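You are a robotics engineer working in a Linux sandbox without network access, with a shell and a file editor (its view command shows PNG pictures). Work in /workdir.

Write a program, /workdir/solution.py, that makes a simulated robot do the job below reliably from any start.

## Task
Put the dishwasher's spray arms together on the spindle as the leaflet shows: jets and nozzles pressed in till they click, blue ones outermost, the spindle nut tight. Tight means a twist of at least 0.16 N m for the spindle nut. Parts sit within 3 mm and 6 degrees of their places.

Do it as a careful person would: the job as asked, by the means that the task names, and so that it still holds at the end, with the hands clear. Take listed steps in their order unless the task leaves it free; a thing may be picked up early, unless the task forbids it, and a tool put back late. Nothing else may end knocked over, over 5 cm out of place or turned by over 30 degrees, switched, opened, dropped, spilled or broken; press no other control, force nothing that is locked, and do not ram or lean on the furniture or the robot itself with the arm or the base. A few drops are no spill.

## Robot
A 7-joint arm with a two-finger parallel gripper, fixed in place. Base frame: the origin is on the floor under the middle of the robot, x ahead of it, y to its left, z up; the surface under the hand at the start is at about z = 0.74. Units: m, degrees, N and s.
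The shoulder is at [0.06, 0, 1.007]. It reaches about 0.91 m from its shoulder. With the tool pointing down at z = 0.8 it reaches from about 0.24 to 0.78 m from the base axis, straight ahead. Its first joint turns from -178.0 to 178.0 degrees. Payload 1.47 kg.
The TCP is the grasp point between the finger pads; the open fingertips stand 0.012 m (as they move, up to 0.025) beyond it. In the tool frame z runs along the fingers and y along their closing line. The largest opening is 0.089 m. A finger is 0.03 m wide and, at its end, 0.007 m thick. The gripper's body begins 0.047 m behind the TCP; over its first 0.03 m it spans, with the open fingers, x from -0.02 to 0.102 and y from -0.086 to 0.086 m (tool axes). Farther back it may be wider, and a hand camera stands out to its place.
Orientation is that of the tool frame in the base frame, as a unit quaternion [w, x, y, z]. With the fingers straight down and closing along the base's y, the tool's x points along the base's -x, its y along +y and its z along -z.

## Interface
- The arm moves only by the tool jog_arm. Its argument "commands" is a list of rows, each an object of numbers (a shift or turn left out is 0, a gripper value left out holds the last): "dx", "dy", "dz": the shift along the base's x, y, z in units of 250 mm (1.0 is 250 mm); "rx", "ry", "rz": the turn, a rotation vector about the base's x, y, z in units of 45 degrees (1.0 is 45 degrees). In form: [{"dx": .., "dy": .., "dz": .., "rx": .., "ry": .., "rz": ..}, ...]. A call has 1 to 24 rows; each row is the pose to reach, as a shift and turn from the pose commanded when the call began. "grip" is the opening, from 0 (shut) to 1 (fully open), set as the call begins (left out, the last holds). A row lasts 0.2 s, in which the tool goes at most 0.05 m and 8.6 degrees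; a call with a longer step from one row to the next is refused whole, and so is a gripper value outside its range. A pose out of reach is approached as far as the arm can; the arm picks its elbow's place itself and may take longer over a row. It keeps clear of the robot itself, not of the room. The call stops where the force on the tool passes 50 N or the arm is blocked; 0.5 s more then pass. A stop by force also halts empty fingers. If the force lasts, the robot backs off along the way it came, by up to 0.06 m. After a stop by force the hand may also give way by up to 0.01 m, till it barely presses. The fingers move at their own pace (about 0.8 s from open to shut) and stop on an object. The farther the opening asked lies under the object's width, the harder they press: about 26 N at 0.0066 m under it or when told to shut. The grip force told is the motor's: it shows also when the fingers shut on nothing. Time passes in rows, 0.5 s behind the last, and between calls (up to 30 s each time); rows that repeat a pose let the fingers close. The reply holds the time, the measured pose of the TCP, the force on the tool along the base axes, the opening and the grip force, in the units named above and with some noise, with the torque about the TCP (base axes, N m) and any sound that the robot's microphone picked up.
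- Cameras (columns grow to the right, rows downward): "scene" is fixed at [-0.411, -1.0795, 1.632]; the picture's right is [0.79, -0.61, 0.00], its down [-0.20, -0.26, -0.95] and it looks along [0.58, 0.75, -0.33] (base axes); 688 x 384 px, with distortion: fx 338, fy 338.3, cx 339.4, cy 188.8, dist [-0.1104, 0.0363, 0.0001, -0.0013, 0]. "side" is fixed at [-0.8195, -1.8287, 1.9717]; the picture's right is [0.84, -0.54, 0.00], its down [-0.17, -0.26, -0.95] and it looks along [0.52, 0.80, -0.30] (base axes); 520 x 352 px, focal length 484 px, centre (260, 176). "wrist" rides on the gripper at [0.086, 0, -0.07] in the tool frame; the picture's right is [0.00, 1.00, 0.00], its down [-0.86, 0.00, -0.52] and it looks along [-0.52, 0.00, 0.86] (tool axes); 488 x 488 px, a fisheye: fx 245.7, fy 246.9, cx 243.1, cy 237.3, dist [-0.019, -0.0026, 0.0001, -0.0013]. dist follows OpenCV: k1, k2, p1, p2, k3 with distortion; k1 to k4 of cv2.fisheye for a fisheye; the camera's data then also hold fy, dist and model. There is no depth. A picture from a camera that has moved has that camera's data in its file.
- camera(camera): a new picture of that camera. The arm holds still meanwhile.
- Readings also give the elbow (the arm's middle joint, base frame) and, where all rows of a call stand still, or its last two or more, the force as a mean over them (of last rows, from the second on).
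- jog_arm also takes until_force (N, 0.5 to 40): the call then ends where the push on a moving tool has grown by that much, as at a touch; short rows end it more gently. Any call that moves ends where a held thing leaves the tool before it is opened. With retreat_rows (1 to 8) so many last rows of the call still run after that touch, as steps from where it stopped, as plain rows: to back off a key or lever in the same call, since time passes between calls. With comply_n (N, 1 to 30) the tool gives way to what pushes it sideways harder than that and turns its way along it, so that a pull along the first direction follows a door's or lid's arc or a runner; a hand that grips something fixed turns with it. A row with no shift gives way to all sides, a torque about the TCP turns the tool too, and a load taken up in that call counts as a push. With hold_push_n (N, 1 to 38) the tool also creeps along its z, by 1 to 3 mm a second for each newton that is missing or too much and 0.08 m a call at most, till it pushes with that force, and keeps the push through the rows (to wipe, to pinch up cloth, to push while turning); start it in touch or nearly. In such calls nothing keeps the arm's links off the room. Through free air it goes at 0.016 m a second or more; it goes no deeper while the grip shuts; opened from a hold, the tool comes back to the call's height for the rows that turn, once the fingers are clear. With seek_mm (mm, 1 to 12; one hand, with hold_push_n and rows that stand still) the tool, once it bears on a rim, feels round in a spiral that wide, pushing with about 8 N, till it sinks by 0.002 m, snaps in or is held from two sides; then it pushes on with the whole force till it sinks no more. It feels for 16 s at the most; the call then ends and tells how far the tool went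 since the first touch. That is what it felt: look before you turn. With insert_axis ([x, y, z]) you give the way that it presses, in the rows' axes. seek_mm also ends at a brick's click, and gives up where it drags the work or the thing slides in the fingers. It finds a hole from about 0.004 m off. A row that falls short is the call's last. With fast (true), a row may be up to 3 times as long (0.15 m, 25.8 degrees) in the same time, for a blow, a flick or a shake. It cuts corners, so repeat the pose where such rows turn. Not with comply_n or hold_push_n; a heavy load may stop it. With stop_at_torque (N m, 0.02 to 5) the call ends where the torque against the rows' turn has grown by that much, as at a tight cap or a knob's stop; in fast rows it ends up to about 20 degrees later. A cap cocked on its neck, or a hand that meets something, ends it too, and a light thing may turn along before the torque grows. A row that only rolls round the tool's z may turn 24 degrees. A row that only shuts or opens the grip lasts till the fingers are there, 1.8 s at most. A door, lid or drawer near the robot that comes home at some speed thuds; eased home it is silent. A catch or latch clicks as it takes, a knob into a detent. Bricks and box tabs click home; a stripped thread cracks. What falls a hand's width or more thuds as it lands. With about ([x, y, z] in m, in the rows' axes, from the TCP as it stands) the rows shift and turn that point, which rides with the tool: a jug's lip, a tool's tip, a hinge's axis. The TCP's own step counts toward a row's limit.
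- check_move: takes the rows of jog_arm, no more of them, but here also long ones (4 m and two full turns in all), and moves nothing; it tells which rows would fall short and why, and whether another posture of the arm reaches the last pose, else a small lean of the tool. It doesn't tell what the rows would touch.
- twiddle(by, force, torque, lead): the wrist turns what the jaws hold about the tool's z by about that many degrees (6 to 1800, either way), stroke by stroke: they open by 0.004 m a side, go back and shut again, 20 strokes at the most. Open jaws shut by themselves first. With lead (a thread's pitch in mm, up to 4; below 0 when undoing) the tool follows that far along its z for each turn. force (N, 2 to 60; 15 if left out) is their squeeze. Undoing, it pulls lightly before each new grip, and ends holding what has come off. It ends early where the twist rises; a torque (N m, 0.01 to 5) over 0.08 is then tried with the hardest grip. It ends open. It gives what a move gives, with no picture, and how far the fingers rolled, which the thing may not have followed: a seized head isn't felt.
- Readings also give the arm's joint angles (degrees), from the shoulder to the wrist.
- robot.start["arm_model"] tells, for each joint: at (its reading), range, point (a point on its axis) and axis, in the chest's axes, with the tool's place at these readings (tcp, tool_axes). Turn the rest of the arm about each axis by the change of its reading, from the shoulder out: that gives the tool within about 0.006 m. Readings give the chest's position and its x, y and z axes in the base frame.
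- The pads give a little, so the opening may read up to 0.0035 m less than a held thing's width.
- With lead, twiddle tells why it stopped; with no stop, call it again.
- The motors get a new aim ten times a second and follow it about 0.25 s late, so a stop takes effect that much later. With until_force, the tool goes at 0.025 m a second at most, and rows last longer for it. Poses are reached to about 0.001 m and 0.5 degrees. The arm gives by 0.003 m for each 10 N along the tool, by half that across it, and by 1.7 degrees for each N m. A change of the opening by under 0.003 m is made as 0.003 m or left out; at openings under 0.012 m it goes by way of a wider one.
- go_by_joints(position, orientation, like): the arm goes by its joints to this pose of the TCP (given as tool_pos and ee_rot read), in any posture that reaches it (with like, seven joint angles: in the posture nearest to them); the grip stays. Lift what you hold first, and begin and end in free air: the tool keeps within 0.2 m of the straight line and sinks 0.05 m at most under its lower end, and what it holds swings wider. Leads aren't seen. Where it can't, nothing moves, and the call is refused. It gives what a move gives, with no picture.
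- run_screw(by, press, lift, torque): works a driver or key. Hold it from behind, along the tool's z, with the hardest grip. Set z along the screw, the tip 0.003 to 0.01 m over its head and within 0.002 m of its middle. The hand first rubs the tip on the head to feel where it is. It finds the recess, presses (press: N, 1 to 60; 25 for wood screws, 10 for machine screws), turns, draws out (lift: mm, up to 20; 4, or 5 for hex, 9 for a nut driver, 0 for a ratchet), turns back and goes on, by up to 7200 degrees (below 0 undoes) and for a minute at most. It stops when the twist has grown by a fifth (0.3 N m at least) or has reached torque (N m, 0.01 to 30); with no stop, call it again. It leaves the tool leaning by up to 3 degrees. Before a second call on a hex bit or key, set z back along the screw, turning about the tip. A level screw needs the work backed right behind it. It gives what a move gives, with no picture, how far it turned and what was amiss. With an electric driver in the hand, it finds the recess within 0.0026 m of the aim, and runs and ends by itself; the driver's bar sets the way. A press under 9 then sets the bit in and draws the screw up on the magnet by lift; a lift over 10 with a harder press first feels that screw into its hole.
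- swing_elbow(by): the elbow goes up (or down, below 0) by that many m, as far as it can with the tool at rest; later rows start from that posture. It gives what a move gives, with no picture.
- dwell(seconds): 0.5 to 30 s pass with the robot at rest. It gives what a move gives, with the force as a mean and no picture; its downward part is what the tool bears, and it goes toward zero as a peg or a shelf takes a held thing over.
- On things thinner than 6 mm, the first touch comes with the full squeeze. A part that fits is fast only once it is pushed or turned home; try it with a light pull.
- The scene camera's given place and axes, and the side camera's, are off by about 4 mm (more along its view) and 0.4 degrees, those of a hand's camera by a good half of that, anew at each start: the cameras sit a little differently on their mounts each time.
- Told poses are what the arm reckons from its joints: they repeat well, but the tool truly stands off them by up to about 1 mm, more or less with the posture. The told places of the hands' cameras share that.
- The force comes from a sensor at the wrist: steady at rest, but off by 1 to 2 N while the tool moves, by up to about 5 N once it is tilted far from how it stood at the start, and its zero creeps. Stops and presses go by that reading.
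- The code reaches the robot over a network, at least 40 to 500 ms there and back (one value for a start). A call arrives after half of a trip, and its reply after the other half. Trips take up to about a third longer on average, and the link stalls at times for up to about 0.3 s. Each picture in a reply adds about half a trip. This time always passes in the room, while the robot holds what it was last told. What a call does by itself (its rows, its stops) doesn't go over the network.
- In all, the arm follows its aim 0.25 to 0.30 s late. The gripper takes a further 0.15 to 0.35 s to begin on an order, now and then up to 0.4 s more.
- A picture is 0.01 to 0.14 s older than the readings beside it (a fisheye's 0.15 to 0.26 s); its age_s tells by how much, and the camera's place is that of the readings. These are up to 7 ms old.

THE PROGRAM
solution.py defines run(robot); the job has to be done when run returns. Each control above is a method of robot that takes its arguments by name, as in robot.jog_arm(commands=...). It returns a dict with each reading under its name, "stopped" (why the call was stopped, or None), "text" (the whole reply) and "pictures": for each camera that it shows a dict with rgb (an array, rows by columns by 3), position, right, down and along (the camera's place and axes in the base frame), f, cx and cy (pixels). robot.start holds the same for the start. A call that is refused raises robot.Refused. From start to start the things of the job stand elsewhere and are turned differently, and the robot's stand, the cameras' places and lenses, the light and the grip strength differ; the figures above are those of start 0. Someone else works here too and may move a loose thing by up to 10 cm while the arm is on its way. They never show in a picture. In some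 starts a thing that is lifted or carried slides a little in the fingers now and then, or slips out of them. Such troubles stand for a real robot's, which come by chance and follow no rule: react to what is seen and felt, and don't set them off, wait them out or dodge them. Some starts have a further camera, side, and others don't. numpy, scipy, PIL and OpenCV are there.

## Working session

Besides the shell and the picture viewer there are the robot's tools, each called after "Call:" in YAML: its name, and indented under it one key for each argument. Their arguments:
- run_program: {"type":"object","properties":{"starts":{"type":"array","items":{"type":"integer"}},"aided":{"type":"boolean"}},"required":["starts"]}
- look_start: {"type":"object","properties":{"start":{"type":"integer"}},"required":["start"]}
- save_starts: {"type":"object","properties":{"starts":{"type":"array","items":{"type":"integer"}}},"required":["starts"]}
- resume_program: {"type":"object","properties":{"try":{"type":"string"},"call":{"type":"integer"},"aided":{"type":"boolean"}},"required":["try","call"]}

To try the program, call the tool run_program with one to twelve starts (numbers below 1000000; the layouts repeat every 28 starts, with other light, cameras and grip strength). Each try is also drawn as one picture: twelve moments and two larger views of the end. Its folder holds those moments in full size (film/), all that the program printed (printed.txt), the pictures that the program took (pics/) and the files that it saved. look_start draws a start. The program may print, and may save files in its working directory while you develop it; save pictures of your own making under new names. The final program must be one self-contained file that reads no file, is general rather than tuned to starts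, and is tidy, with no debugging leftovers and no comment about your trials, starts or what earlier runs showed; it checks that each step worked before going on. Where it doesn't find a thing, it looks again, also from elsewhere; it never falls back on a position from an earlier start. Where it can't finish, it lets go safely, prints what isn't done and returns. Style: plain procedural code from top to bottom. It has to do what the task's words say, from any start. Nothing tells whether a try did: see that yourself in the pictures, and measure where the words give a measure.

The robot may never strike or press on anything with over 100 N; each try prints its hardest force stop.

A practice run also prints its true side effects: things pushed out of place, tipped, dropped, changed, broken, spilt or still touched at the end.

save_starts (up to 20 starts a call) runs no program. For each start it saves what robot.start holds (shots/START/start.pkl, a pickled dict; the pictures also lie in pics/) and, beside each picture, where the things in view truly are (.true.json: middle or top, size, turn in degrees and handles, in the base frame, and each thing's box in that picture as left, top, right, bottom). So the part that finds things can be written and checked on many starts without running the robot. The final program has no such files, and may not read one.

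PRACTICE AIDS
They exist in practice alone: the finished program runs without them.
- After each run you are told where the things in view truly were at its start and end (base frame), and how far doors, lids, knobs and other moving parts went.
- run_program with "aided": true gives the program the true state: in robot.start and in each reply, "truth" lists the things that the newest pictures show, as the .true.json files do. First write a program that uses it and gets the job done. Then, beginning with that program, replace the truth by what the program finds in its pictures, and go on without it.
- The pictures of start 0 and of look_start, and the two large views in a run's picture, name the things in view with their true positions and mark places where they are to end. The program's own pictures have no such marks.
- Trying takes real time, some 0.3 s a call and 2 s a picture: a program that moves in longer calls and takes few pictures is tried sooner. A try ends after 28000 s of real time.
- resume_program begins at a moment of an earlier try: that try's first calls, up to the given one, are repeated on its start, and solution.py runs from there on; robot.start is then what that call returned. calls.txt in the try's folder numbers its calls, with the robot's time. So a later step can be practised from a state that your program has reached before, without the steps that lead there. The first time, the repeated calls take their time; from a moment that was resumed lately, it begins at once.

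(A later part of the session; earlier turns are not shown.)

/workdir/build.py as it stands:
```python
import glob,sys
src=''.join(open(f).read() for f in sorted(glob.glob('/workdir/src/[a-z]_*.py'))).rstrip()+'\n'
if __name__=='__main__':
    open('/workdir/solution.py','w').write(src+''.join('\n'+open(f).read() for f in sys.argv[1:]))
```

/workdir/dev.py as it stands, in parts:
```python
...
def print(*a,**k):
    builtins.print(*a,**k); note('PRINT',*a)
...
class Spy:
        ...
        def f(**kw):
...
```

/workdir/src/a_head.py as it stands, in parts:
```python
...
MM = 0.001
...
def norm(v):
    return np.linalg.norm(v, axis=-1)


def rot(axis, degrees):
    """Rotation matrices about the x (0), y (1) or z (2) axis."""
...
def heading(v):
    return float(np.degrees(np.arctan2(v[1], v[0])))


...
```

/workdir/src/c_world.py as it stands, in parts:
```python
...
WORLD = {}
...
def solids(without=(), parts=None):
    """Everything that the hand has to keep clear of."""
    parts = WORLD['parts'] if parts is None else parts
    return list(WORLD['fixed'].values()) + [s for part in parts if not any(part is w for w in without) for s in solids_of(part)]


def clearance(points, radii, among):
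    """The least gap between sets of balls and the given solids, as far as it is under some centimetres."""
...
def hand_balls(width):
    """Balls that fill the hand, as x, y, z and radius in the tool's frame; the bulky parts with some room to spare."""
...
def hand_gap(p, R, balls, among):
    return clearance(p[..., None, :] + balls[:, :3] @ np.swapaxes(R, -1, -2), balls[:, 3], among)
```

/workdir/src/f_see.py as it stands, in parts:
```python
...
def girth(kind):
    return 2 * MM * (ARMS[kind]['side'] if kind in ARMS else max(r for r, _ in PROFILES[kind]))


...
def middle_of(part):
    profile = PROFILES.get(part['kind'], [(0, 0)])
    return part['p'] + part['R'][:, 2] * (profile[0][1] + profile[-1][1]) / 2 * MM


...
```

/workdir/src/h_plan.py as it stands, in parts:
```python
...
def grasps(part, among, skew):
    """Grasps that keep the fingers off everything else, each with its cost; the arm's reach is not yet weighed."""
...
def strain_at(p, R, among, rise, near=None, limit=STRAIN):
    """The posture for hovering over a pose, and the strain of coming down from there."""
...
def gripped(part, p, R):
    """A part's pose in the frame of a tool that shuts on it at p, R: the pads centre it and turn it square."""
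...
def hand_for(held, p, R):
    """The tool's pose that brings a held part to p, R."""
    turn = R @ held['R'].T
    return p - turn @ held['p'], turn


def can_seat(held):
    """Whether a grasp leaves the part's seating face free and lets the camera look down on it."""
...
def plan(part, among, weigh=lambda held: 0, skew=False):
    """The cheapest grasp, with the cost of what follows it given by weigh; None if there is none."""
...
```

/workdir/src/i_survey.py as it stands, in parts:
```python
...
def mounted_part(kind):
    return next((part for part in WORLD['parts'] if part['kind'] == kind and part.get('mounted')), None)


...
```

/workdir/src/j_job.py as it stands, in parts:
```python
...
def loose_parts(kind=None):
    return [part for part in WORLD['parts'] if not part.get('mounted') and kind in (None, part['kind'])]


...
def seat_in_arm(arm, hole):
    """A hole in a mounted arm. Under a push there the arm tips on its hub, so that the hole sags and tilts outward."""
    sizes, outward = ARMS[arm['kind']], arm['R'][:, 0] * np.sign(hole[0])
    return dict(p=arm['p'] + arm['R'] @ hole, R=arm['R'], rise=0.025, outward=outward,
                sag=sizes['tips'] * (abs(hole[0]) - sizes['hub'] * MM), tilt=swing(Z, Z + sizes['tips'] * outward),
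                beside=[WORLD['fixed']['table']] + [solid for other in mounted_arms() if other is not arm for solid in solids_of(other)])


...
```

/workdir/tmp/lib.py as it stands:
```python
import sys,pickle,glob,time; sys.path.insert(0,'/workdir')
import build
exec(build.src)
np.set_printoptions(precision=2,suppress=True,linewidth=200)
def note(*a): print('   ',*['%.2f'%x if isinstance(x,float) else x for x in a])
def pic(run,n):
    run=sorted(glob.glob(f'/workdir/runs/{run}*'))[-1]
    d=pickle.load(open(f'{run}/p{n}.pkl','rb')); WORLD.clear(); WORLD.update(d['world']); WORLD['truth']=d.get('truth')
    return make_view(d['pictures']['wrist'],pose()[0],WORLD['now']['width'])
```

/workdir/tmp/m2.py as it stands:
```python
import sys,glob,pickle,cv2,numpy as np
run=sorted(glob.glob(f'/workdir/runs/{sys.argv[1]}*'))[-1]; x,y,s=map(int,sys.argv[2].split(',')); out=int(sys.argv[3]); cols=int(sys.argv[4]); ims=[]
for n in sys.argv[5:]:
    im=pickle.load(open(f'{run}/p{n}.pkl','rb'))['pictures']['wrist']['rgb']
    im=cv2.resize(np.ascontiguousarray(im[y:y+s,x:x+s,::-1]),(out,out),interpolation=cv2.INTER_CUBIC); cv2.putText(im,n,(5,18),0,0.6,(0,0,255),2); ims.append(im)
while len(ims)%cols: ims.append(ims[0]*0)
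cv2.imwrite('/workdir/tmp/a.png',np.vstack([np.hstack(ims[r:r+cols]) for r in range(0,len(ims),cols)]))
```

```bash
cd /workdir && cat > tmp/t30.py <<'E'
exec(open('/workdir/tmp/lib.py').read())
def overview():
    return '\n    '.join(f"{p['kind']} {np.round((middle_of(p))/MM)} Rz {p['R'][2,2]:.2f} m {p.get('merit',0):.2f} {p.get('mounted','')}" for p in WORLD['parts'])
for run,n,h in (('023_start1',197,-0.1),('023_start3',[int(f.split('/p')[-1][:-4]) for f in sorted(glob.glob('runs/023_start3/p20*.pkl'))][-1],-0.05)):
    v=pic(run,n); print(run,n); print(overview())
    arm=mounted_part('wide arm'); print(heading(arm['R'][:,0]),arm['filled'])
    seat=seat_in_arm(arm,np.array([h,0,0.018]))
    part=sorted(loose_parts('grey jet'), key=lambda part: abs(norm(part['p'][:2]) - 0.52))[0]
    among=solids([part])
    g=plan(part,among); held=gripped(part,g['p'],g['R']); print(can_seat(held), held['p'], held['R'][:,2])
    for grasp in grasps(part,among,False)[:400]:
        held=gripped(part,grasp['p'],grasp['R'])
        if can_seat(held): break
    print(held['p'], held['R'][:,2])
    balls=hand_balls(girth(held['kind']) + 0.008); balls[:, 3] -= 0.003 * (balls[:, 3] < 0.004)
    outward = heading(seat['R'].T @ seat['p']) - heading(held['R'].T @ (X + Z))
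    for spin in outward+np.arange(-90,91,15):
        R = seat['R'] @ rot(2, spin)
        p, turn = hand_for(held, seat['p'], R)
        gap = hand_gap(p + np.linspace(0, seat['rise'], 8)[:, None] * Z, turn, balls, among).min()
        pressed = hand_gap(*hand_for(held, seat['p'] - seat['sag'] * Z, seat['tilt'] @ R), balls, seat['beside'])
        print(round(spin-outward), turn[:,2], '%.1f %.1f'%(gap/MM,pressed/MM), strain_at(p,turn,among,seat['rise'],limit=30)[1])
E
python3 tmp/t30.py
```

```text
Traceback (most recent call last):
  File "/workdir/tmp/t30.py", line 5, in <module>
    v=pic(run,n); print(run,n); print(overview())
  File "<string>", line 8, in pic
FileNotFoundError: [Errno 2] No such file or directory: '/workdir/runs/023_start11/p197.pkl'
```

```bash
cd /workdir && sed -i "s|run=sorted(glob.glob(f'/workdir/runs/{run}\*'))\[-1\]|run=sorted(glob.glob(f'/workdir/runs/{run}*'),key=len)[0]|" tmp/lib.py && sed -i "s|sorted(glob.glob(f'/workdir/runs/{sys.argv\[1\]}\*'))\[-1\]|sorted(glob.glob(f'/workdir/runs/{sys.argv[1]}*'),key=len)[0]|" tmp/m2.py && python3 tmp/t30.py
```

```text
023_start1 197
blue jet [ 474. -128.  749.] Rz -0.01 m 1.77 
    spacer [ 451. -312.  752.] Rz 0.01 m 1.67 
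    nozzle [504.  78. 747.] Rz 0.00 m 1.78 
    blue jet [703. 237. 749.] Rz -0.01 m 1.65 
    nut [ 728. -350.  749.] Rz 1.00 m 1.63 
    nozzle [426.  74. 748.] Rz -0.03 m 1.48 
    nozzle [701. 288. 747.] Rz -0.01 m 1.46 
    ring [ 651. -105.  780.] Rz 1.00 m 0.00 True
    nozzle [461.  -5. 748.] Rz 0.00 m 0.00 
    narrow arm [ 381. -365.  740.] Rz 1.00 m 0.00 
    wide arm [ 651. -105.  785.] Rz 1.00 m 0.00 True
    grey jet [441. 155. 749.] Rz -0.00 m 0.00 
90.0 [array([0.05, 0.  , 0.02]), array([-0.05,  0.  ,  0.02]), array([0.1 , 0.  , 0.02])]
False [ 0.01 -0.    0.02] [-1.  0.  0.]
[-0.02 -0.    0.02] [1. 0. 0.]
-90 [-0.3  -0.95  0.  ] -26.6 32.9 inf
-75 [-0.04 -1.    0.  ] -44.5 33.5 2.532782772192521
-60 [ 0.22 -0.98  0.  ] -29.3 33.2 0.8127166561923613
-45 [ 0.46 -0.89  0.  ] -22.5 32.1 1.2248825338626228
-30 [ 0.68 -0.74  0.  ] -10.2 30.3 2.5521025507395194
-15 [ 0.84 -0.54  0.  ] -2.8 26.7 1.5275891343027788
0 [ 0.95 -0.3   0.  ] 0.5 22.4 2.9153134665291724
15 [ 1.   -0.04  0.  ] 1.5 17.7 1.9026386105780693
30 [0.98 0.22 0.  ] 0.9 12.9 2.0270972405163916
45 [0.89 0.46 0.  ] -1.6 8.4 0.9623849331850481
60 [0.74 0.68 0.  ] -4.6 4.5 0.673025712588947
75 [0.54 0.84 0.  ] -6.3 1.4 0.38953011135374727
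90 [0.3  0.95 0.  ] -7.9 -0.6 4.358996420106162
023_start3 206
ring [652.  95. 780.] Rz 1.00 m 0.00 True
    wide arm [652.  95. 785.] Rz 1.00 m 0.00 True
    narrow arm [773.  63. 740.] Rz 1.00 m 0.00 
    blue jet [481.   3. 749.] Rz -0.00 m 1.77 
    blue jet [702. 464. 749.] Rz -0.02 m 1.76 
    spacer [702. -72. 752.] Rz 1.00 m 1.73 
    nozzle [534. 253. 747.] Rz -0.01 m 1.69 
    nozzle [384. 234. 748.] Rz 0.02 m 1.56 
    nozzle [460. -65. 747.] Rz -0.01 m 1.56 
    nut [ 519. -126.  749.] Rz 1.00 m 1.64 
    nozzle [437.  96. 747.] Rz 0.01 m 1.50 
    grey jet [679. 278. 749.] Rz 0.00 m 1.47 
    grey jet [586. 300. 749.] Rz -0.02 m 1.23 
88.7757783883721 [array([0.05, 0.  , 0.02])]
False [ 0.02 -0.    0.02] [-1.    0.    0.02]
[-0.02  0.    0.02] [ 1.   -0.    0.02]
-90 [ 0.07 -1.    0.02] -39.7 34.3 0.20440750682062336
-75 [ 0.32 -0.95  0.02] -26.2 33.4 0.6065690448551294
-60 [ 0.56 -0.83  0.02] -16.3 31.2 0.8804454260677266
-45 [ 0.75 -0.66  0.02] -9.2 27.9 1.2845011570080922
-30 [ 0.9  -0.44  0.02] -1.1 23.8 2.430944539851581
-15 [ 0.98 -0.19  0.02] 0.9 19.3 1.6467108795304477
0 [1.   0.07 0.02] 1.3 14.5 2.5164456683104737
15 [0.95 0.32 0.02] 0.1 9.9 1.5412701851567752
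30 [0.83 0.56 0.02] -4.9 5.7 2.575298016129815
45 [0.66 0.75 0.02] -9.5 2.2 1.310788766085775
60 [0.44 0.9  0.02] -20.7 -0.3 0.9126431368543082
75 [0.19 0.98 0.02] -29.0 -1.6 0.5903490050950153
90 [-0.07  1.    0.02] -29.0 -1.8 0.11023388049321424
```

```bash
cd /workdir && cat >> tmp/t30.py <<'E'
        if abs(spin-outward-15)<16:
            pts=(p + np.linspace(0, seat['rise'], 8)[:, None] * Z)[:,None,:]+balls[:,:3]@turn.T
            res=[]
            for s in among:
                for i in range(len(balls)):
                    res.append((clearance(pts[:,i:i+1],balls[i,3],[s]).min(),balls[i]/MM,s[0]/MM,s[2]/MM))
            for r in sorted(res,key=lambda r:r[0])[:3]: print('      ',round(r[0]/MM,1),*r[1:])
E
python3 tmp/t30.py | grep -A3 -E "^(0|15|30) "
```

```text
0 [ 0.95 -0.3   0.  ] 0.5 22.4 2.9153134665291724
       0.5 [ -8.   -20.    -9.15   8.  ] [ 650.8  -105.27  794.  ] [180.   18.5   9. ]
       1.5 [ -8.   -19.     0.85   7.  ] [ 650.8  -105.27  794.  ] [180.   18.5   9. ]
       1.9 [-8.   19.    0.85  7.  ] [ 650.8  -105.27  794.  ] [180.   18.5   9. ]
15 [ 1.   -0.04  0.  ] 1.5 17.7 1.9026386105780693
       1.5 [-8.   19.    0.85  7.  ] [ 650.8  -105.27  794.  ] [180.   18.5   9. ]
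       1.5 [ -8.   -19.     0.85   7.  ] [ 650.8  -105.27  794.  ] [180.   18.5   9. ]
       2.8 [ -8.   -20.    -9.15   8.  ] [ 650.8  -105.27  794.  ] [180.   18.5   9. ]
30 [0.98 0.22 0.  ] 0.9 12.9 2.0270972405163916
       0.9 [-8.   20.   -9.15  8.  ] [ 650.8  -105.27  794.  ] [180.   18.5   9. ]
       1.5 [-8.   19.    0.85  7.  ] [ 650.8  -105.27  794.  ] [180.   18.5   9. ]
       1.6 [ -8.   -19.     0.85   7.  ] [ 650.8  -105.27  794.  ] [180.   18.5   9. ]
--
0 [1.   0.07 0.02] 1.3 14.5 2.5164456683104737
       1.3 [-8.   19.    0.85  7.  ] [651.56  95.05 794.31] [180.   18.5   9. ]
       1.3 [ -8.   -19.     0.85   7.  ] [651.56  95.05 794.31] [180.   18.5   9. ]
       1.9 [-8.   20.   -9.15  8.  ] [651.56  95.05 794.31] [180.   18.5   9. ]
15 [0.95 0.32 0.02] 0.1 9.9 1.5412701851567752
       0.1 [-8.   20.   -9.15  8.  ] [651.56  95.05 794.31] [180.   18.5   9. ]
       0.9 [ -8.    24.   -21.15  11.  ] [651.56  95.05 794.31] [180.   18.5   9. ]
       1.3 [-8.   19.    0.85  7.  ] [651.56  95.05 794.31] [180.   18.5   9. ]
30 [0.83 0.56 0.02] -4.9 5.7 2.575298016129815
       -4.9 [ -8.    38.   -36.15  13.  ] [651.56  95.05 794.31] [180.   18.5   9. ]
       -3.2 [ -8.    24.   -21.15  11.  ] [651.56  95.05 794.31] [180.   18.5   9. ]
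       0.1 [-8.   20.   -9.15  8.  ] [651.56  95.05 794.31] [180.   18.5   9. ]
```

```bash
cd /workdir && grep -n -E "PRINT|STEP|TAKE|changed|no room|REFUSED" runs/023_start6/log.txt | cut -c1-170 | tail -32; grep -n -E "PRINT|STEP|TAKE|changed|no room|REFUSED" runs/023_start8/log.txt | cut -c1-170 | tail -22
```

```text
335:    STEP ('blue jet', 'wide arm', array([-0.15,  0.  ,  0.02]))
336:    TAKE blue jet [508.71 514.2  749.02] axis [0.1  1.   0.01] tool [-0.01 -0.09 -1.  ] total 2.43 False
364:    STEP ('spacer', None, None)
376:    TAKE spacer [683.37 -28.7  751.95] axis [0. 0. 1.] tool [ 0.  0. -1.] total 0.06 False
398:    STEP ('narrow arm', None, None)
399:    TAKE narrow arm [728.72 168.71 739.94] axis [0. 0. 1.] tool [-0.1   0.09 -0.99] total 2.10 False
422:    STEP ('nozzle', 'narrow arm', array([0.06, 0.  , 0.01]))
423:    TAKE nozzle [573.   370.18 747.46] axis [ 0.83 -0.56 -0.01] tool [-0.06 -0.09 -0.99] total 5.84 False
435:    TAKE nozzle [568.71 555.54 747.46] axis [-0.64  0.77 -0.02] tool [ 0.16  0.13 -0.98] total 7.85 False
447:    REFUSED go_by_joints it found no way there; nothing moved [0.34407272592248006, 28.620147280087117, 48.70614431974019, 109.18086927111183, -118.63798502603821, 87
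463:    STEP ('nozzle', 'narrow arm', array([-0.06,  0.  ,  0.01]))
464:    TAKE nozzle [548.34 261.7  747.37] axis [ 0.96  0.29 -0.  ] tool [-0. -0. -1.] total 1.06 False
483:    TAKE nozzle [500.02 253.65 747.16] axis [0.86 0.5  0.  ] tool [ 0.  0. -1.] total 1.79 False
510:    STEP ('nozzle', 'narrow arm', array([0.12, 0.  , 0.01]))
511:    TAKE nozzle [572.65 370.3  747.41] axis [ 0.83 -0.56 -0.01] tool [-0.  0. -1.] total 0.16 False
531:    TAKE nozzle [499.95 333.39 747.14] axis [ 0.87 -0.5   0.01] tool [ 0. -0. -1.] total 1.43 False
555:    STEP ('nozzle', 'narrow arm', array([-0.12,  0.  ,  0.01]))
556:    TAKE nozzle [613.91 383.15 747.41] axis [-0.05 -1.   -0.02] tool [ 0. -0. -1.] total 1.05 False
564:    PRINT nozzle: the hand met something on its way down to the nozzle
589:    STEP ('nozzle', 'narrow arm', array([-0.12,  0.  ,  0.01]))
590:    TAKE nozzle [613.61 382.93 747.36] axis [-0.07 -1.   -0.04] tool [ 0. -0. -1.] total 0.56 False
598:    PRINT nozzle: the hand met something on its way down to the nozzle
628:    STEP ('nozzle', 'narrow arm', array([-0.12,  0.  ,  0.01]))
629:    TAKE nozzle [613.29 383.2  747.51] axis [-0.04 -1.   -0.  ] tool [ 0.09 -0.   -1.  ] total 0.48 False
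637:    PRINT nozzle: the hand met something on its way down to the nozzle
663:    STEP ('nozzle', 'narrow arm', array([-0.12,  0.  ,  0.01]))
664:    TAKE nozzle [614.02 383.08 747.49] axis [-0.05 -1.   -0.02] tool [-0.  0. -1.] total 1.04 False
672:    PRINT nozzle: the hand met something on its way down to the nozzle
701:    STEP ('nozzle', 'narrow arm', array([-0.12,  0.  ,  0.01]))
702:    TAKE nozzle [613.33 383.37 747.52] axis [-0.03 -1.   -0.01] tool [ 0.77 -0.02 -0.64] total 4.66 False
722:    TAKE nozzle [500.22 333.56 746.58] axis [ 0. -1. -0.] tool [ 0. -0. -1.] total 2.17 False
777:    PRINT nozzle: the nozzle does not click
178:    TAKE grey jet [527.61 133.81 749.34] axis [0.98 0.18 0.01] tool [-0.09 -0.02 -1.  ] total 2.59 False
203:    STEP ('grey jet', 'wide arm', array([-0.05,  0.  ,  0.02]))
204:    TAKE grey jet [443.76 325.24 748.99] axis [ 0.7   0.71 -0.  ] tool [-0.06 -0.06 -1.  ] total 2.77 False
217:    REFUSED go_by_joints it found no way there; nothing moved [101.98293396201359, 45.84642733101818, -98.34698258119202, 128.92012399872067, -166.1017561307475, 20.1
233:    STEP ('grey jet', 'wide arm', array([0.1 , 0.  , 0.02]))
234:    TAKE grey jet [420.09 409.91 748.93] axis [ 1.   -0.05 -0.03] tool [-0.09  0.   -1.  ] total 2.60 False
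264:    STEP ('grey jet', 'wide arm', array([-0.1 ,  0.  ,  0.02]))
265:    TAKE grey jet [574.71 154.98 748.94] axis [-0.99  0.12 -0.  ] tool [ 0.09 -0.01 -1.  ] total 3.14 False
296:    STEP ('blue jet', 'wide arm', array([0.15, 0.  , 0.02]))
297:    TAKE blue jet [545.16 250.68 748.98] axis [-1.    0.08 -0.  ] tool [ 0.09 -0.01 -1.  ] total 1.05 False
310:    PRINT blue jet: the blue jet is no longer where it was
342:    STEP ('blue jet', 'wide arm', array([0.15, 0.  , 0.02]))
343:    TAKE blue jet [379.68 220.66 749.2 ] axis [ 1.    0.01 -0.01] tool [-0.09 -0.   -1.  ] total 1.01 False
367:    STEP ('blue jet', 'wide arm', array([-0.15,  0.  ,  0.02]))
393:    TAKE blue jet [627.49 208.37 749.12] axis [-0.1   1.    0.01] tool [-0.  0. -1.] total 0.03 False
404:    PRINT blue jet: the held thing left the tool; the commanded pose is now the measured one
436:    STEP ('blue jet', 'wide arm', array([-0.15,  0.  ,  0.02]))
437:    TAKE blue jet [499.24 216.44 749.06] axis [-0.04 -1.   -0.  ] tool [-0. -0. -1.] total 2.01 False
459:    PRINT blue jet: stopped in row 15: the force on the tool passed its limit at 52 N (the readings are from after the stop); the commanded pose is now the measured o
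464:    PRINT blue jet: the arm fell short of its aim
467:    PRINT blue jet: the arm fell short of its aim
471:    PRINT blue jet: the arm fell short of its aim
```

View /workdir/runs/023_start8/film.png

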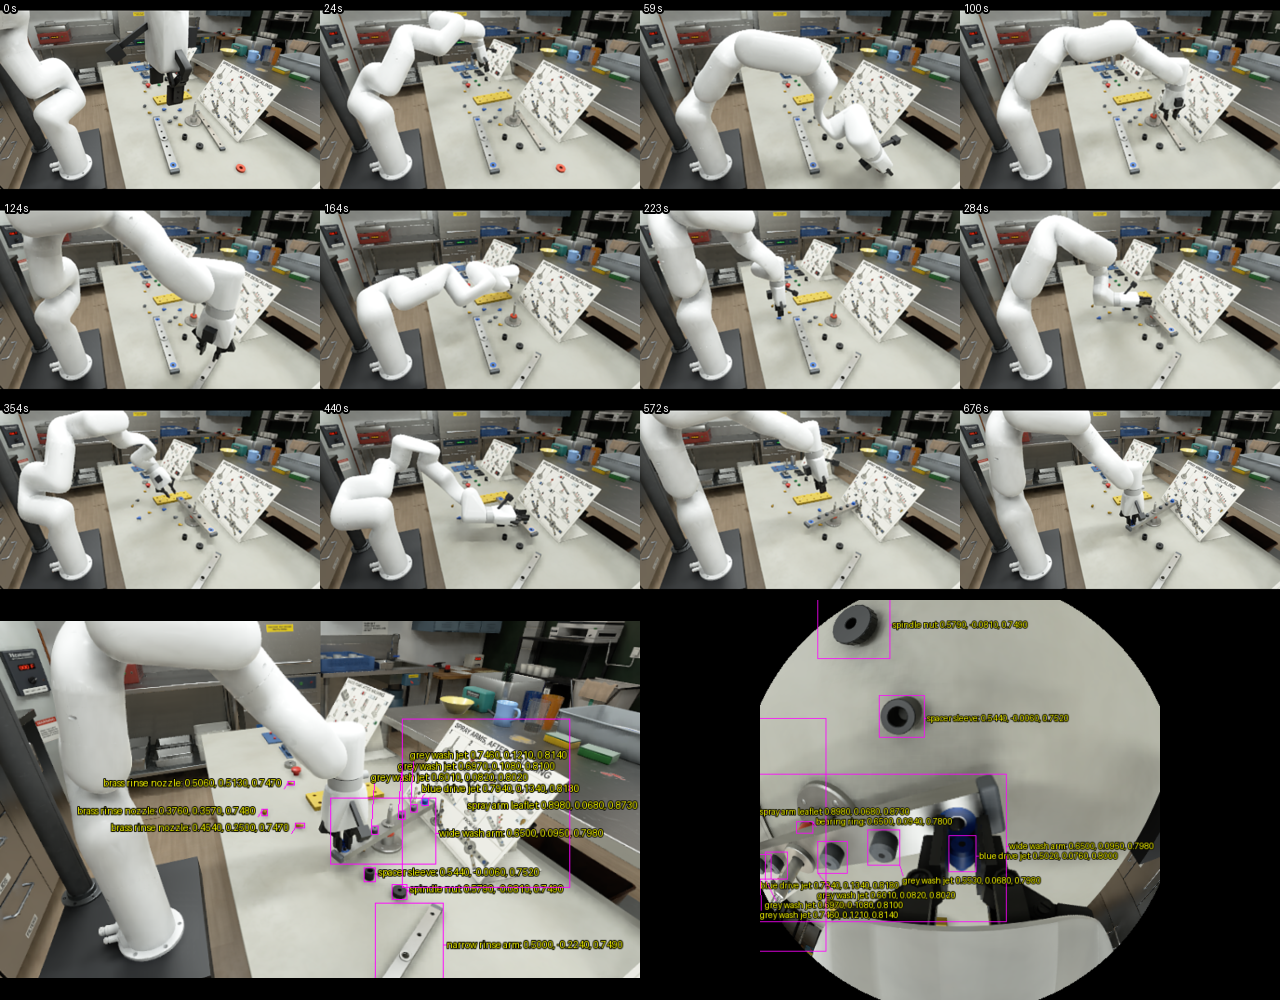

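```bash
cd /workdir && sed -n '297,312p;367,475p' runs/023_start8/log.txt | sed 's/stopped in row \([0-9]*\): touch.*/touch \1/' | cut -c1-200 | grep -v -E "scan<|m [0-9]\.[0-9]+$"
```

```text
    TAKE blue jet [545.16 250.68 748.98] axis [-1.    0.08 -0.  ] tool [ 0.09 -0.01 -1.  ] total 1.05 False
213 440s grip<take<fetch  [632.7   1.1 851.6] e[-0.   0.3  0.5] F[1.1, -1.3, 3.7] w32.4  
214 443s line<travel<take  [ 632.5    1.9 1060.7] e[-0.2  0.8  0.7] F[1.0, -1.5, 3.5] w32.4  
215 446s by_joints<travel<take  [694.3  52.1 972.8] e[-0.4  0.3  0.6] F[0.4, -1.3, 2.6] w32.4   q[  54.   27.  -39.  112.  -89.   48. -142.]
216 448s by_joints<travel<take  [626.7 110.4 933.4] e[-0.1  0.3  0.4] F[0.4, -1.3, 0.7] w32.4   q[  25.   18.   -2.  108.  -50.   57. -141.]
217 450s by_joints<travel<take  [528.8 252.4 827.7] e[-0.2  0.5  0.5] F[0.8, 0.2, 0.7] w32.4   q[   8.   21.   23.  117.  -17.   40. -134.]
218 PIC look<take<fetch cpu 47
219 452s line<take<fetch  [528.4 247.3 802.5] e[-0.  -0.1  0.3] F[0.7, -0.1, 0.5] w32.4  
220 455s line<take<fetch {'until_force': 5} [528.2 247.7 767.8] e[-0.2  0.3  0.6] F[0.4, -0.5, 0.4] w32.4  
221 PIC look<take<fetch cpu 47
    beside 0.05 [ 0.56 -0.05 -0.74] 0.45
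222 457s line<take<fetch  [528.5 247.9 828.6] e[0.3 0.2 0.8] F[0.5, -0.4, 0.0] w32.4  
223 PIC look<take<fetch cpu 47
    PRINT blue jet: the blue jet is no longer where it was
224 460s recover<run<run {'seconds': 1} [528.5 247.9 828.3] e F[0.6, -0.4, 0.1] w32.4  
225 462s line<recover<run  [528.6 247.4 857.9] e[ 0.1 -0.5 -0.4] F[0.8, -0.1, 0.2] w32.4  
    STEP ('blue jet', 'wide arm', array([-0.15,  0.  ,  0.02]))
262 532s grip<look_at_arms<move_aside  [639.7 260.9 849.4] e[-0.1 -0.  -1.9] F[0.7, -0.5, 2.6] w88.9  
263 536s by_joints<travel<look_at_arms  [ 556.2   96.2 1060.2] e[0.7 0.1 0.2] F[1.2, -0.5, 0.6] w88.9   q[ 24.  -7. -11. 113.  -5.  59.  15.]
264 537s line<travel<look_at_arms  [555.3  95.7 970.7] e[-0.2 -0.4  0. ] F[0.9, -0.6, 0.7] w88.9  
265 PIC look<look_at_arms<move_aside cpu 54
    arm wide arm 0.77 [0.18 0.12 0.41] 89.70 [0.22 0.08]
266 540s grip<turn_arm<move_aside  [555.3  95.9 971.1] e[-0.2 -0.2  0.4] F[1.0, -0.6, 0.6] w51.9  
267 543s by_joints<travel<turn_arm  [649.7 -63.3 856.7] e[ 0.1  0.5 -0.4] F[1.0, 0.1, 0.2] w51.9   q[ -7.  30.   1.  95.  -1.  55. -95.]
268 546s line<turn_arm<move_aside {'until_force': 5} [649.4 -63.4 816.9] e[-0.2  0.4 -0.2] F[0.7, 0.1, 0.0] w51.9  
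269 548s grip<turn_arm<move_aside  [649.5 -63.3 817.1] e[-0.1  0.5  0. ] F[0.8, 0.0, 0.1] w37.8  
270 550s line<turn_arm<move_aside  [627.9 -62.7 817.1] e[ 0.1 -0.5  0. ] F[1.2, -0.9, 0.0] w37.8  
271 551s line<turn_arm<move_aside  [606.2 -57.5 817. ] e[-0.3  0.1 -0.1] F[0.7, -0.1, 0.1] w37.8  
272 553s line<turn_arm<move_aside  [585.7 -49.8 817.4] e[-0.3  0.4  0.3] F[0.9, -0.8, 0.4] w37.8  
273 554s line<turn_arm<move_aside  [566.8 -40.1 817.2] e[ 0.2 -0.   0.1] F[1.3, -0.2, 0.2] w37.8  
274 555s line<turn_arm<move_aside  [549.  -27.7 816.9] e[ 0.2 -0.3 -0.2] F[0.7, -0.8, 0.6] w37.8  
275 557s line<turn_arm<move_aside  [533.  -12.5 817.3] e[ 0.  -0.1  0.2] F[2.2, -0.1, 0.0] w37.8  
276 558s line<turn_arm<move_aside  [519.1   5.  817.2] e[-0.2  0.4  0.1] F[1.1, -0.6, 0.1] w37.8  
277 559s line<turn_arm<move_aside  [507.9  22.8 817. ] e[-0.1 -0.5 -0.1] F[1.4, -1.0, 0.4] w37.8  
278 561s line<turn_arm<move_aside  [499.4  43.1 817.2] e[-0.  -0.3  0.1] F[1.4, -0.9, 0.3] w37.8  
279 562s line<turn_arm<move_aside  [493.8  63.9 817.1] e[ 0.2 -0.5  0. ] F[2.2, -2.3, -0.1] w37.8  
280 564s grip<turn_arm<move_aside  [493.6  64.5 816.9] e[-0.   0.1 -0.2] F[0.8, -0.4, -0.1] w52.3  
281 565s line<turn_arm<move_aside  [493.5  64.  857.2] e[-0.1 -0.4  0.1] F[0.9, -0.1, 0.0] w52.3  
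282 567s grip<look_at_arms<turn_arm  [493.6  64.1 857. ] e[-0.  -0.3 -0.1] F[0.8, -0.1, 0.0] w88.5  
283 569s by_joints<travel<look_at_arms  [556.2  96.2 971.2] e[0.7 0.1 0.5] F[0.7, -0.8, 0.4] w88.5   q[ 14.  -3.  -2. 124.  -4.  44.  15.]
284 PIC look<look_at_arms<turn_arm cpu 55
    arm wide arm 0.74 [-0.27  0.36  0.31] 11.28 [ 0.16 -0.03]
    TAKE blue jet [627.49 208.37 749.12] axis [-0.1   1.    0.01] tool [-0.  0. -1.] total 0.03 False
285 572s grip<take<move_aside  [555.7  96.  970.7] e[ 0.2 -0.1  0. ] F[0.5, -0.5, 0.4] w32.4  
286 575s by_joints<travel<take  [627.1 213.  826.2] e[0.1 0.1 0.2] F[0.6, 0.5, 0.0] w32.4   q[ 14.  35.   8.  92.  -6.  53. -71.]
287 PIC look<take<move_aside cpu 55
288 577s line<take<move_aside  [626.4 212.3 801.3] e[0.1 0.5 0.3] F[0.3, -0.1, 0.2] w32.4  
289 580s line<take<move_aside {'until_force': 5} [626.6 211.8 765.7] e[ 0.3 -0.  -0.3] F[0.4, -0.2, 0.2] w32.4  
290 PIC look<take<move_aside cpu 55
    beside 0.87 [0.01 0.21 0.47] 0.30
291 582s grip<take<move_aside  [626.6 211.8 765.8] e[ 0.3 -0.  -0.2] F[0.6, -0.3, 0.0] w17.5  
292 584s line<take<move_aside  [626.2 211.8 796.1] e[-0.1 -0.   0.1] F[0.4, 0.2, 0.0] w17.5  
293 586s by_joints<travel<lay_down  [499.4 179.9 801. ] e[-0.6 -0.6  0.3] F[0.7, 0.2, -0.3] w0.0 the held thing left the tool; the commanded pose is now the measured one  q[ 12.  16.  10. 127.  -4.  3
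    PRINT blue jet: the held thing left the tool; the commanded pose is now the measured one
294 588s recover<run<run {'seconds': 1} [499.5 179.9 801. ] e F[0.7, 0.2, -0.2] w0.0  
295 590s grip<recover<run  [499.5 180.  801.1] e[0.  0.1 0.1] F[0.7, 0.1, -0.2] w12.1  
296 592s line<recover<run  [499.1 180.  830.5] e[-0.4  0.  -0.6] F[0.4, 0.4, -0.4] w12.1  
298 596s by_joints<travel<scan  [ 615.5 -205.4 1000.1] e[ 0.  -1.5  0.1] F[0.5, -1.0, 0.4] w88.9   q[-10.  12. -13. 101.  11.  54. -28.]
299 597s line<travel<scan  [ 616.  -203.4  940.8] e[0.5 0.5 0.1] F[0.5, -0.8, 0.4] w88.9  
    arm wide arm 0.81 [-0.4   0.52  0.23] 11.26 [-0.05  0.02]
    STEP ('blue jet', 'wide arm', array([-0.15,  0.  ,  0.02]))
    TAKE blue jet [499.24 216.44 749.06] axis [-0.04 -1.   -0.  ] tool [-0. -0. -1.] total 2.01 False
315 626s grip<take<fetch  [ 420.2 -204.   937.1] e[-0.  -0.1 -0.3] F[1.0, -0.8, 0.3] w31.6  
316 629s by_joints<travel<take  [498.8 202.5 825.7] e[ 0.1  0.7 -0.3] F[0.6, -0.4, -0.2] w31.6   q[ 25.  14.   0. 125.   0.  41. 117.]
317 PIC look<take<fetch cpu 61
318 631s line<take<fetch  [499.1 201.  800.7] e[ 0.2 -0.1 -0.3] F[0.5, -0.1, -0.4] w31.6  
319 634s line<take<fetch {'until_force': 5} [498.9 201.3 765.9] e[-0.   0.2 -0.1] F[0.6, 0.1, 0.0] w31.6  
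320 PIC look<take<fetch cpu 62
    beside 0.86 [-0.01 -0.34  0.67] 0.23
321 636s grip<take<fetch  [498.9 201.3 766.1] e[-0.   0.2  0.1] F[0.5, 0.1, 0.1] w17.5  
322 638s line<take<fetch  [498.9 201.  796.1] e[-0.  -0.1  0.1] F[0.5, 0.1, -0.4] w17.5  
323 640s line<travel<carry  [499.1 200.6 860.1] e[ 0.2 -0.4  0.1] F[0.4, -0.1, -0.1] w17.5  
324 642s by_joints<travel<carry  [ 500.5   83.7 1059.8] e[-0.1 -0.2 -0.2] F[-0.5, 0.5, 1.6] w17.5   q[ 81.  30. -47. 107. -56. 102. 126.]
325 645s line<travel<carry  [500.7  83.7 843.8] e[ 0.1 -0.2 -0.3] F[-0.3, 0.1, 1.5] w17.5  
326 PIC look<carry<press_in cpu 62
    held blue jet [0.74 0.21 0.09 0.22 0.07 0.22 0.14] [-0.67 -0.05 -0.71] [-0.    0.47  0.14] at [-16.76  -0.05  15.72] [99.99  0.25  1.07]
    true-est (tool) [-0.3 -0.   0.8] tilt true 1 est 0.5
    arm wide arm 0.74 [-0.72 -0.24  0.2 ] 11.14 [-0.21 -0.09]
327 647s line<press_in<run  [498.7  81.9 837. ] e[ 0.2 -0.4  0.6] F[0.2, 0.2, 1.7] w17.5  
328 650s line<press_in<run {'until_force': 8} [499.3  81.2 813.6] e[ 0.8 -1.1 10.5] F[-0.5, 0.1, 4.9] w17.5 touch 11
    high 2.57
329 653s line<press_in<run {'until_force': 21} [500.2  80.6 810. ] e[ 0.9 -0.6 36.4] F[0.3, 0.0, 6.0] w17.5 touch 10
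330 657s line<press_in<run  [529.   20.5 812.7] e[-58.5   9.9  -3. ] F[-1.2, -0.8, 3.0] w17.5 stopped in row 15: the force on the tool passed its limit at 52 N (the readings are from after the stop); 
    PRINT blue jet: stopped in row 15: the force on the tool passed its limit at 52 N (the readings are from after the stop); the commanded pose is now the measured one
331 659s recover<run<run {'seconds': 1} [529.1  20.4 812.8] e F[-2.3, -0.9, 4.0] w17.5  ['stops so far: 1, the hardest at 52 N']
332 661s line<recover<run  [529.6  21.6 842.7] e[ 0.5  1.2 -0.1] F[-0.4, 0.3, 2.0] w17.9  ['heard: pop', 'stops so far: 1, the hardest at 52 N']
333 664s by_joints<travel<lay_down  [500.4  61.3 940. ] e[ 0.4 -0.1  0. ] F[0.4, -0.3, -0.1] w17.5  ['stops so far: 1, the hardest at 52 N'] q[ 32.  -3. -24. 125.  -2.  58. 100.]
334 666s line<travel<lay_down  [500.6  62.7 817.7] e[ 0.6  1.3 17.7] F[-17.4, -1.6, 38.9] w17.5  ['stops so far: 1, the hardest at 52 N']
    PRINT blue jet: the arm fell short of its aim
335 668s recover<run<run {'seconds': 1} [500.7  62.3 817.7] e F[-16.9, -2.4, 38.6] w17.5  ['stops so far: 1, the hardest at 52 N']
336 670s line<recover<run  [500.1  61.4 829.9] e[ -0.6  -0.9 -17.8] F[0.3, -0.3, -0.2] w17.5  ['stops so far: 1, the hardest at 52 N']
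    PRINT blue jet: the arm fell short of its aim
337 672s recover<run<run {'seconds': 1} [500.1  61.4 829.9] e F[0.4, -0.3, -0.3] w17.5  ['stops so far: 1, the hardest at 52 N']
338 674s line<recover<run  [499.7  61.3 860.3] e[-0.4 -0.1  0.4] F[0.8, 0.0, -0.1] w17.5  ['stops so far: 1, the hardest at 52 N']
339 676s by_joints<travel<lay_down  [502.1  61.5 817.9] e[ 2.1  0.1 17.9] F[-15.4, -2.9, 37.2] w17.5  ['stops so far: 1, the hardest at 52 N'] q[ 17.   9.  -9. 133.   2.  37.  96.]
    PRINT blue jet: the arm fell short of its aim
```

```bash
cd /workdir && for s in 2 9 7; do echo == $s; grep -B14 -E "PRINT nozzle: the nozzle is not in" runs/023_start$s/log.txt | sed 's/stopped in row \([0-9]*\): touch.*\(heard.*\)/touch \1 \2/; s/stopped in row \([0-9]*\): touch.*/touch \1/; s/line<press_in<run//; s/until_force/uf/' | cut -c1-150 | grep -v -E "travel|PIC" | head -48; done
```

```text
== 2
    high 8.24
356 618s   [709.5 -77.9 882.9] e[-0.4  0.5 -2.2] F[-0.4, -1.5, 0.7] w14.7  
357 619s   [709.3 -78.1 885.6] e[-0.6  0.3  0.5] F[-1.0, -1.4, 0.4] w14.7  
    held nozzle [0.68 0.23 0.26 0.3  0.11 0.18 0.09] [ 0.06 -0.15  0.04] [ 0.   -1.3   0.22] at [-16.15  -0.23  18.71] [99.96  0.77  2.82]
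    true-est (tool) [-0.4  0.2 -0.9] tilt true 3 est 3.9
    arm narrow arm 0.73 [-0.03 -0.44  0.24] 59.76 [0.05 0.24]
359 620s   [710.8 -75.9 878.3] e[-0.3  0.   0.7] F[-0.9, -1.3, 0.7] w14.7  
360 623s  {'uf': 8} [711.7 -76.9 859.6] e[ 0.6 -1.  15.7] F[-0.5, -1.1, 3.9] w14.7 touch 11
    high 7.71
361 628s  {'uf': 21} [715.4 -78.1 845.7] e[ 3.7 -1.2 26.1] F[-0.3, -0.9, 6.3] w14.7 touch 20
362 630s   [709.3 -78.2 859.2] e[-0.6  0.1 -3.4] F[-0.7, -1.3, 0.9] w14.7  
363 631s   [710.3 -78.4 861.9] e[ 0.4 -0.1 -0.7] F[-0.7, -1.5, 0.4] w14.7  
364 633s  {'uf': 4} [706.8 -84.9 862.1] e[ 0.4 -0.5 -0.5] F[-0.6, -1.4, 0.7] w14.7  
    PRINT nozzle: the nozzle is not in its hole
--
399 687s line<take<fetch  [513.7 -87.6 796.6] e[0.3 0.6 0.6] F[0.3, -0.2, 0.1] w14.7  
    held nozzle [0.77 0.34 0.22 0.27 0.09 0.42 0.16] [-0.11 -0.14 -0.14] [-0.    0.05 -0.  ] at [-16.76  -0.14  18.78] [99.99 -0.    1.39]
    true-est (tool) [ 0.4 -0.9 -0.6] tilt true 1 est 0.6
    arm narrow arm 0.78 [ 0.1  -0.72  0.21] 58.54 [-0.02  0.25]
403 696s   [713.9 -79.4 878.8] e[ 0.2 -0.3  0.5] F[-0.7, -1.5, 1.0] w14.7  
404 699s  {'uf': 8} [714.4 -79.3 860.2] e[ 0.7 -0.2 15.5] F[-0.6, -1.0, 4.0] w14.4 touch 11
    high 7.65
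405 703s  {'uf': 21} [718.5 -81.3 847. ] e[ 4.1 -2.  26.8] F[-0.5, -0.8, 6.5] w14.7 touch 19
406 705s   [708.7 -78.3 859.6] e[-1.2  0.2 -3.9] F[-0.4, -1.5, 0.9] w14.7  
407 706s   [710.  -78.8 863.4] e[ 0.1 -0.3 -0.1] F[-0.5, -0.9, 1.4] w14.7  
408 708s  {'uf': 4} [707.  -84.6 864.1] e[ 0.8 -0.1  0.6] F[0.0, -1.3, 1.0] w14.7  
    PRINT nozzle: the nozzle is not in its hole
--
455 778s  {'uf': 8} [707.3 -75.1 861.3] e[ 0.9 -0.1 16.1] F[-0.8, -1.1, 3.8] w14.7 touch 11
    high 8.15
456 779s   [706.4 -75.3 885. ] e[-0.9 -0.2 -1. ] F[-0.5, -2.1, 0.9] w14.7  
    held nozzle [0.81 0.37 0.22 0.25 0.14 0.28 0.2 ] [-0.01  0.06  0.  ] [-0.    0.19  0.02] at [-17.13  -0.06  18.62] [100.     0.4    0.39]
    true-est (tool) [-0.8  0.  -1.1] tilt true 5 est 5.1
    arm narrow arm 0.77 [-0.32 -0.69  0.23] 65.43 [-0.05 -0.03]
458 780s   [699.1 -72.  877.7] e[-0.9  0.2 -1.1] F[-0.6, -1.5, 1.0] w14.7  
459 784s  {'uf': 8} [700.2 -72.6 848. ] e[ 0.2 -0.4  2.9] F[-1.0, -1.2, 7.1] w14.7  
    high -4.99
460 787s  {'uf': 21} [703.5 -73.8 847.5] e[ 3.5 -1.6 42.4] F[-0.9, -0.8, 7.7] w14.7 touch 12
461 788s   [699.  -73.8 860. ] e[-0.2  0.2 -4.2] F[-1.0, -1.2, 1.1] w14.7  
462 790s   [698.9 -73.7 864.5] e[-0.3  0.3  0.3] F[-1.1, -1.4, 1.2] w14.7  
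463 791s  {'uf': 4} [696.1 -80.3 864.4] e[-0.2  0.1  0.2] F[-0.7, -1.2, 1.0] w14.7  
    PRINT nozzle: the nozzle is not in its hole
--
    held nozzle [0.71 0.25 0.25 0.34 0.13 0.19 0.2 ] [0.08 0.25 0.11] [ 0.01  0.63 -0.53] at [-15.69   0.25  18.45] [99.99 -0.92  0.56]
    true-est (tool) [-0.2 -0.2  1.3] tilt true 1 est 0.7
    arm narrow arm 0.73 [-1.36  0.18 -0.06] 60.68 [-1.73 -0.25]
524 898s   [ 577.8 -332.3  881. ] e[ 0.2 -0.3  0.3] F[0.6, -1.1, -0.1] w14.7  
525 901s  {'uf': 8} [ 577.6 -332.5  860.4] e[-0.  -0.5 13.4] F[0.5, -1.3, 2.7] w14.7 touch 11
== 9
    high 7.80
533 925s   [ 580.8 -231.8  883.4] e[-1.4  0.5 -1.7] F[0.1, 0.5, 1.0] w14.4  
534 926s   [ 582.8 -232.6  885.8] e[ 0.6 -0.3  0.7] F[0.5, 0.2, 1.3] w14.4  
    held nozzle [0.68 0.24 0.28 0.22 0.11 0.1  0.15] [ 0.01  0.27 -0.  ] [ 0.03 -1.25 -0.85] at [-16.76   0.4   17.56] [99.67 -2.47  7.73]
    true-est (tool) [-0.3 -0.4  0.3] tilt true 2 est 4.0
    arm narrow arm 0.69 [-1.22 -1.27 -0.48] 60.97 [-1.17  0.  ]
536 928s   [ 575.9 -233.3  879.7] e[0.  0.2 0.9] F[0.6, 0.6, 1.2] w14.4  
537 930s  {'uf': 8} [ 577.4 -234.3  859.2] e[ 1.5 -0.8 14.1] F[0.4, 0.0, 4.2] w14.4 touch 11
    high 6.20
538 934s  {'uf': 21} [ 582.7 -228.2  848.1] e[ 5.3  6.1 28.9] F[-0.5, -0.6, 8.2] w14.8 touch 16
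539 936s   [ 576.1 -228.3  859.1] e[-1.   0.4 -3.3] F[0.9, 1.1, 1.7] w14.8  
540 937s   [ 577.8 -228.7  862.6] e[ 0.7 -0.   0.2] F[0.8, 0.2, 1.6] w14.8  
541 939s  {'uf': 4} [ 580.7 -223.2  862.2] e[ 0.2 -0.6 -0. ] F[0.5, 0.2, 1.5] w14.8  
    PRINT nozzle: the nozzle is not in its hole
--
    held nozzle [0.71 0.27 0.25 0.3  0.16 0.32 0.13] [ 0.07 -0.09  0.13] [-0.    0.42  0.17] at [-15.72  -0.09  18.04] [100.     0.3   -0.58]
    true-est (tool) [-0.2  0.2  1.6] tilt true 0 est 0.3
    arm narrow arm 0.70 [-0.61 -1.11 -0.25] 59.77 [-0.86  0.17]
582 1002s   [ 575.5 -230.8  878.3] e[ 0.1 -0.6 -0.6] F[0.5, 0.3, 1.1] w14.4  
583 1005s  {'uf': 8} [ 576.9 -230.8  860.6] e[ 1.5 -0.6 15.4] F[0.3, -0.5, 4.1] w14.4 touch 10
    high 7.56
584 1010s  {'uf': 21} [ 578.6 -231.6  846.3] e[ 1.7 -0.8 25.7] F[-0.8, -1.4, 7.9] w14.8 touch 17
585 1011s   [ 576.8 -227.2  859.4] e[-0.6  0.7 -3.4] F[0.6, 0.3, 1.4] w14.8  
586 1012s   [ 578.  -227.9  862.7] e[ 0.6  0.  -0.1] F[0.4, 0.3, 1.1] w14.8  
587 1014s  {'uf': 4} [ 581.1 -221.7  862.5] e[ 0.2  0.2 -0.2] F[0.3, 0.1, 1.4] w14.8  
    PRINT nozzle: the nozzle is not in its hole
== 7
455 810s line<take<fetch  [453.3 -80.4 796.1] e[0.  0.9 0.1] F[-0.7, -0.5, -0.4] w14.8  
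    held nozzle [0.72 0.25 0.21 0.23 0.06 0.3  0.16] [-0.25 -0.14 -0.31] [-0.   -0.07  0.1 ] at [-17.26  -0.14  18.8 ] [99.99  0.18  1.23]
    true-est (tool) [ 0.7  0.  -0.4] tilt true 1 est 0.0
    arm narrow arm 0.71 [-0.8   0.44  0.06] 59.68 [0.13 0.13]
459 818s   [760.2 -26.1 879. ] e[ 0.  -0.1 -0.1] F[-0.5, -1.1, -0.9] w14.8  
460 821s  {'uf': 8} [760.9 -26.3 860.8] e[ 0.7 -0.3 15.4] F[-0.6, -1.2, 2.3] w14.8 touch 11
    high 7.49
461 826s  {'uf': 21} [763.8 -21.7 845.9] e[ 2.9  4.6 25.1] F[-1.0, -0.4, 5.0] w14.8 touch 20
462 828s   [758.7 -27.5 859.3] e[-0.6  0.4 -4.7] F[-0.6, -0.8, -0.6] w14.8  
463 829s   [760.  -28.8 865.1] e[ 0.7 -0.9  1.1] F[-0.5, -1.1, -0.6] w14.8  
464 831s  {'uf': 4} [756.8 -34.5 865. ] e[ 1.  -0.6  1. ] F[-0.7, -0.9, -0.8] w14.8  
    PRINT nozzle: the nozzle is not in its hole
--
    high 8.48
508 906s   [766.  -31.2 883.7] e[-0.1 -0.3 -1.6] F[-0.7, -0.8, -0.6] w14.8  
    held nozzle [0.75 0.27 0.25 0.23 0.02 0.21 0.18] [ 0.01 -0.    0.01] [ 0.    0.07 -0.11] at [-15.74  -0.1   17.74] [100.    -0.25   0.5 ]
    true-est (tool) [-0.8  0.3  1.3] tilt true 5 est 5.1
    arm narrow arm 0.61 [-0.47 -0.06  0.19] 55.87 [0.21 0.02]
510 908s   [767.2 -33.  876.3] e[-0.6 -0.7 -1.9] F[-0.7, -0.9, -0.8] w14.8  
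511 909s   [768.1 -31.3 879. ] e[0.3 1.  0.8] F[-0.5, -0.9, -0.7] w14.8  
512 913s  {'uf': 8} [768.8 -32.4 849. ] e[ 1.  -0.1  4.5] F[-0.9, -1.0, 4.4] w14.8  
    high -3.41
513 916s  {'uf': 21} [772.2 -33.9 848.4] e[ 4.4 -1.6 43.9] F[-1.1, -0.8, 5.7] w14.8 touch 13
514 918s   [765.4 -33.3 858.7] e[-1.4  0.6 -4.6] F[-0.7, -0.7, -0.6] w14.8  
515 919s   [767.2 -34.5 863.9] e[ 0.4 -0.6  0.6] F[-0.7, -0.8, -0.9] w14.8  
516 921s  {'uf': 4} [763.4 -39.6 863.9] e[0.6 0.1 0.6] F[-0.6, -0.7, -0.7] w14.8  
    PRINT nozzle: the nozzle is not in its hole
```

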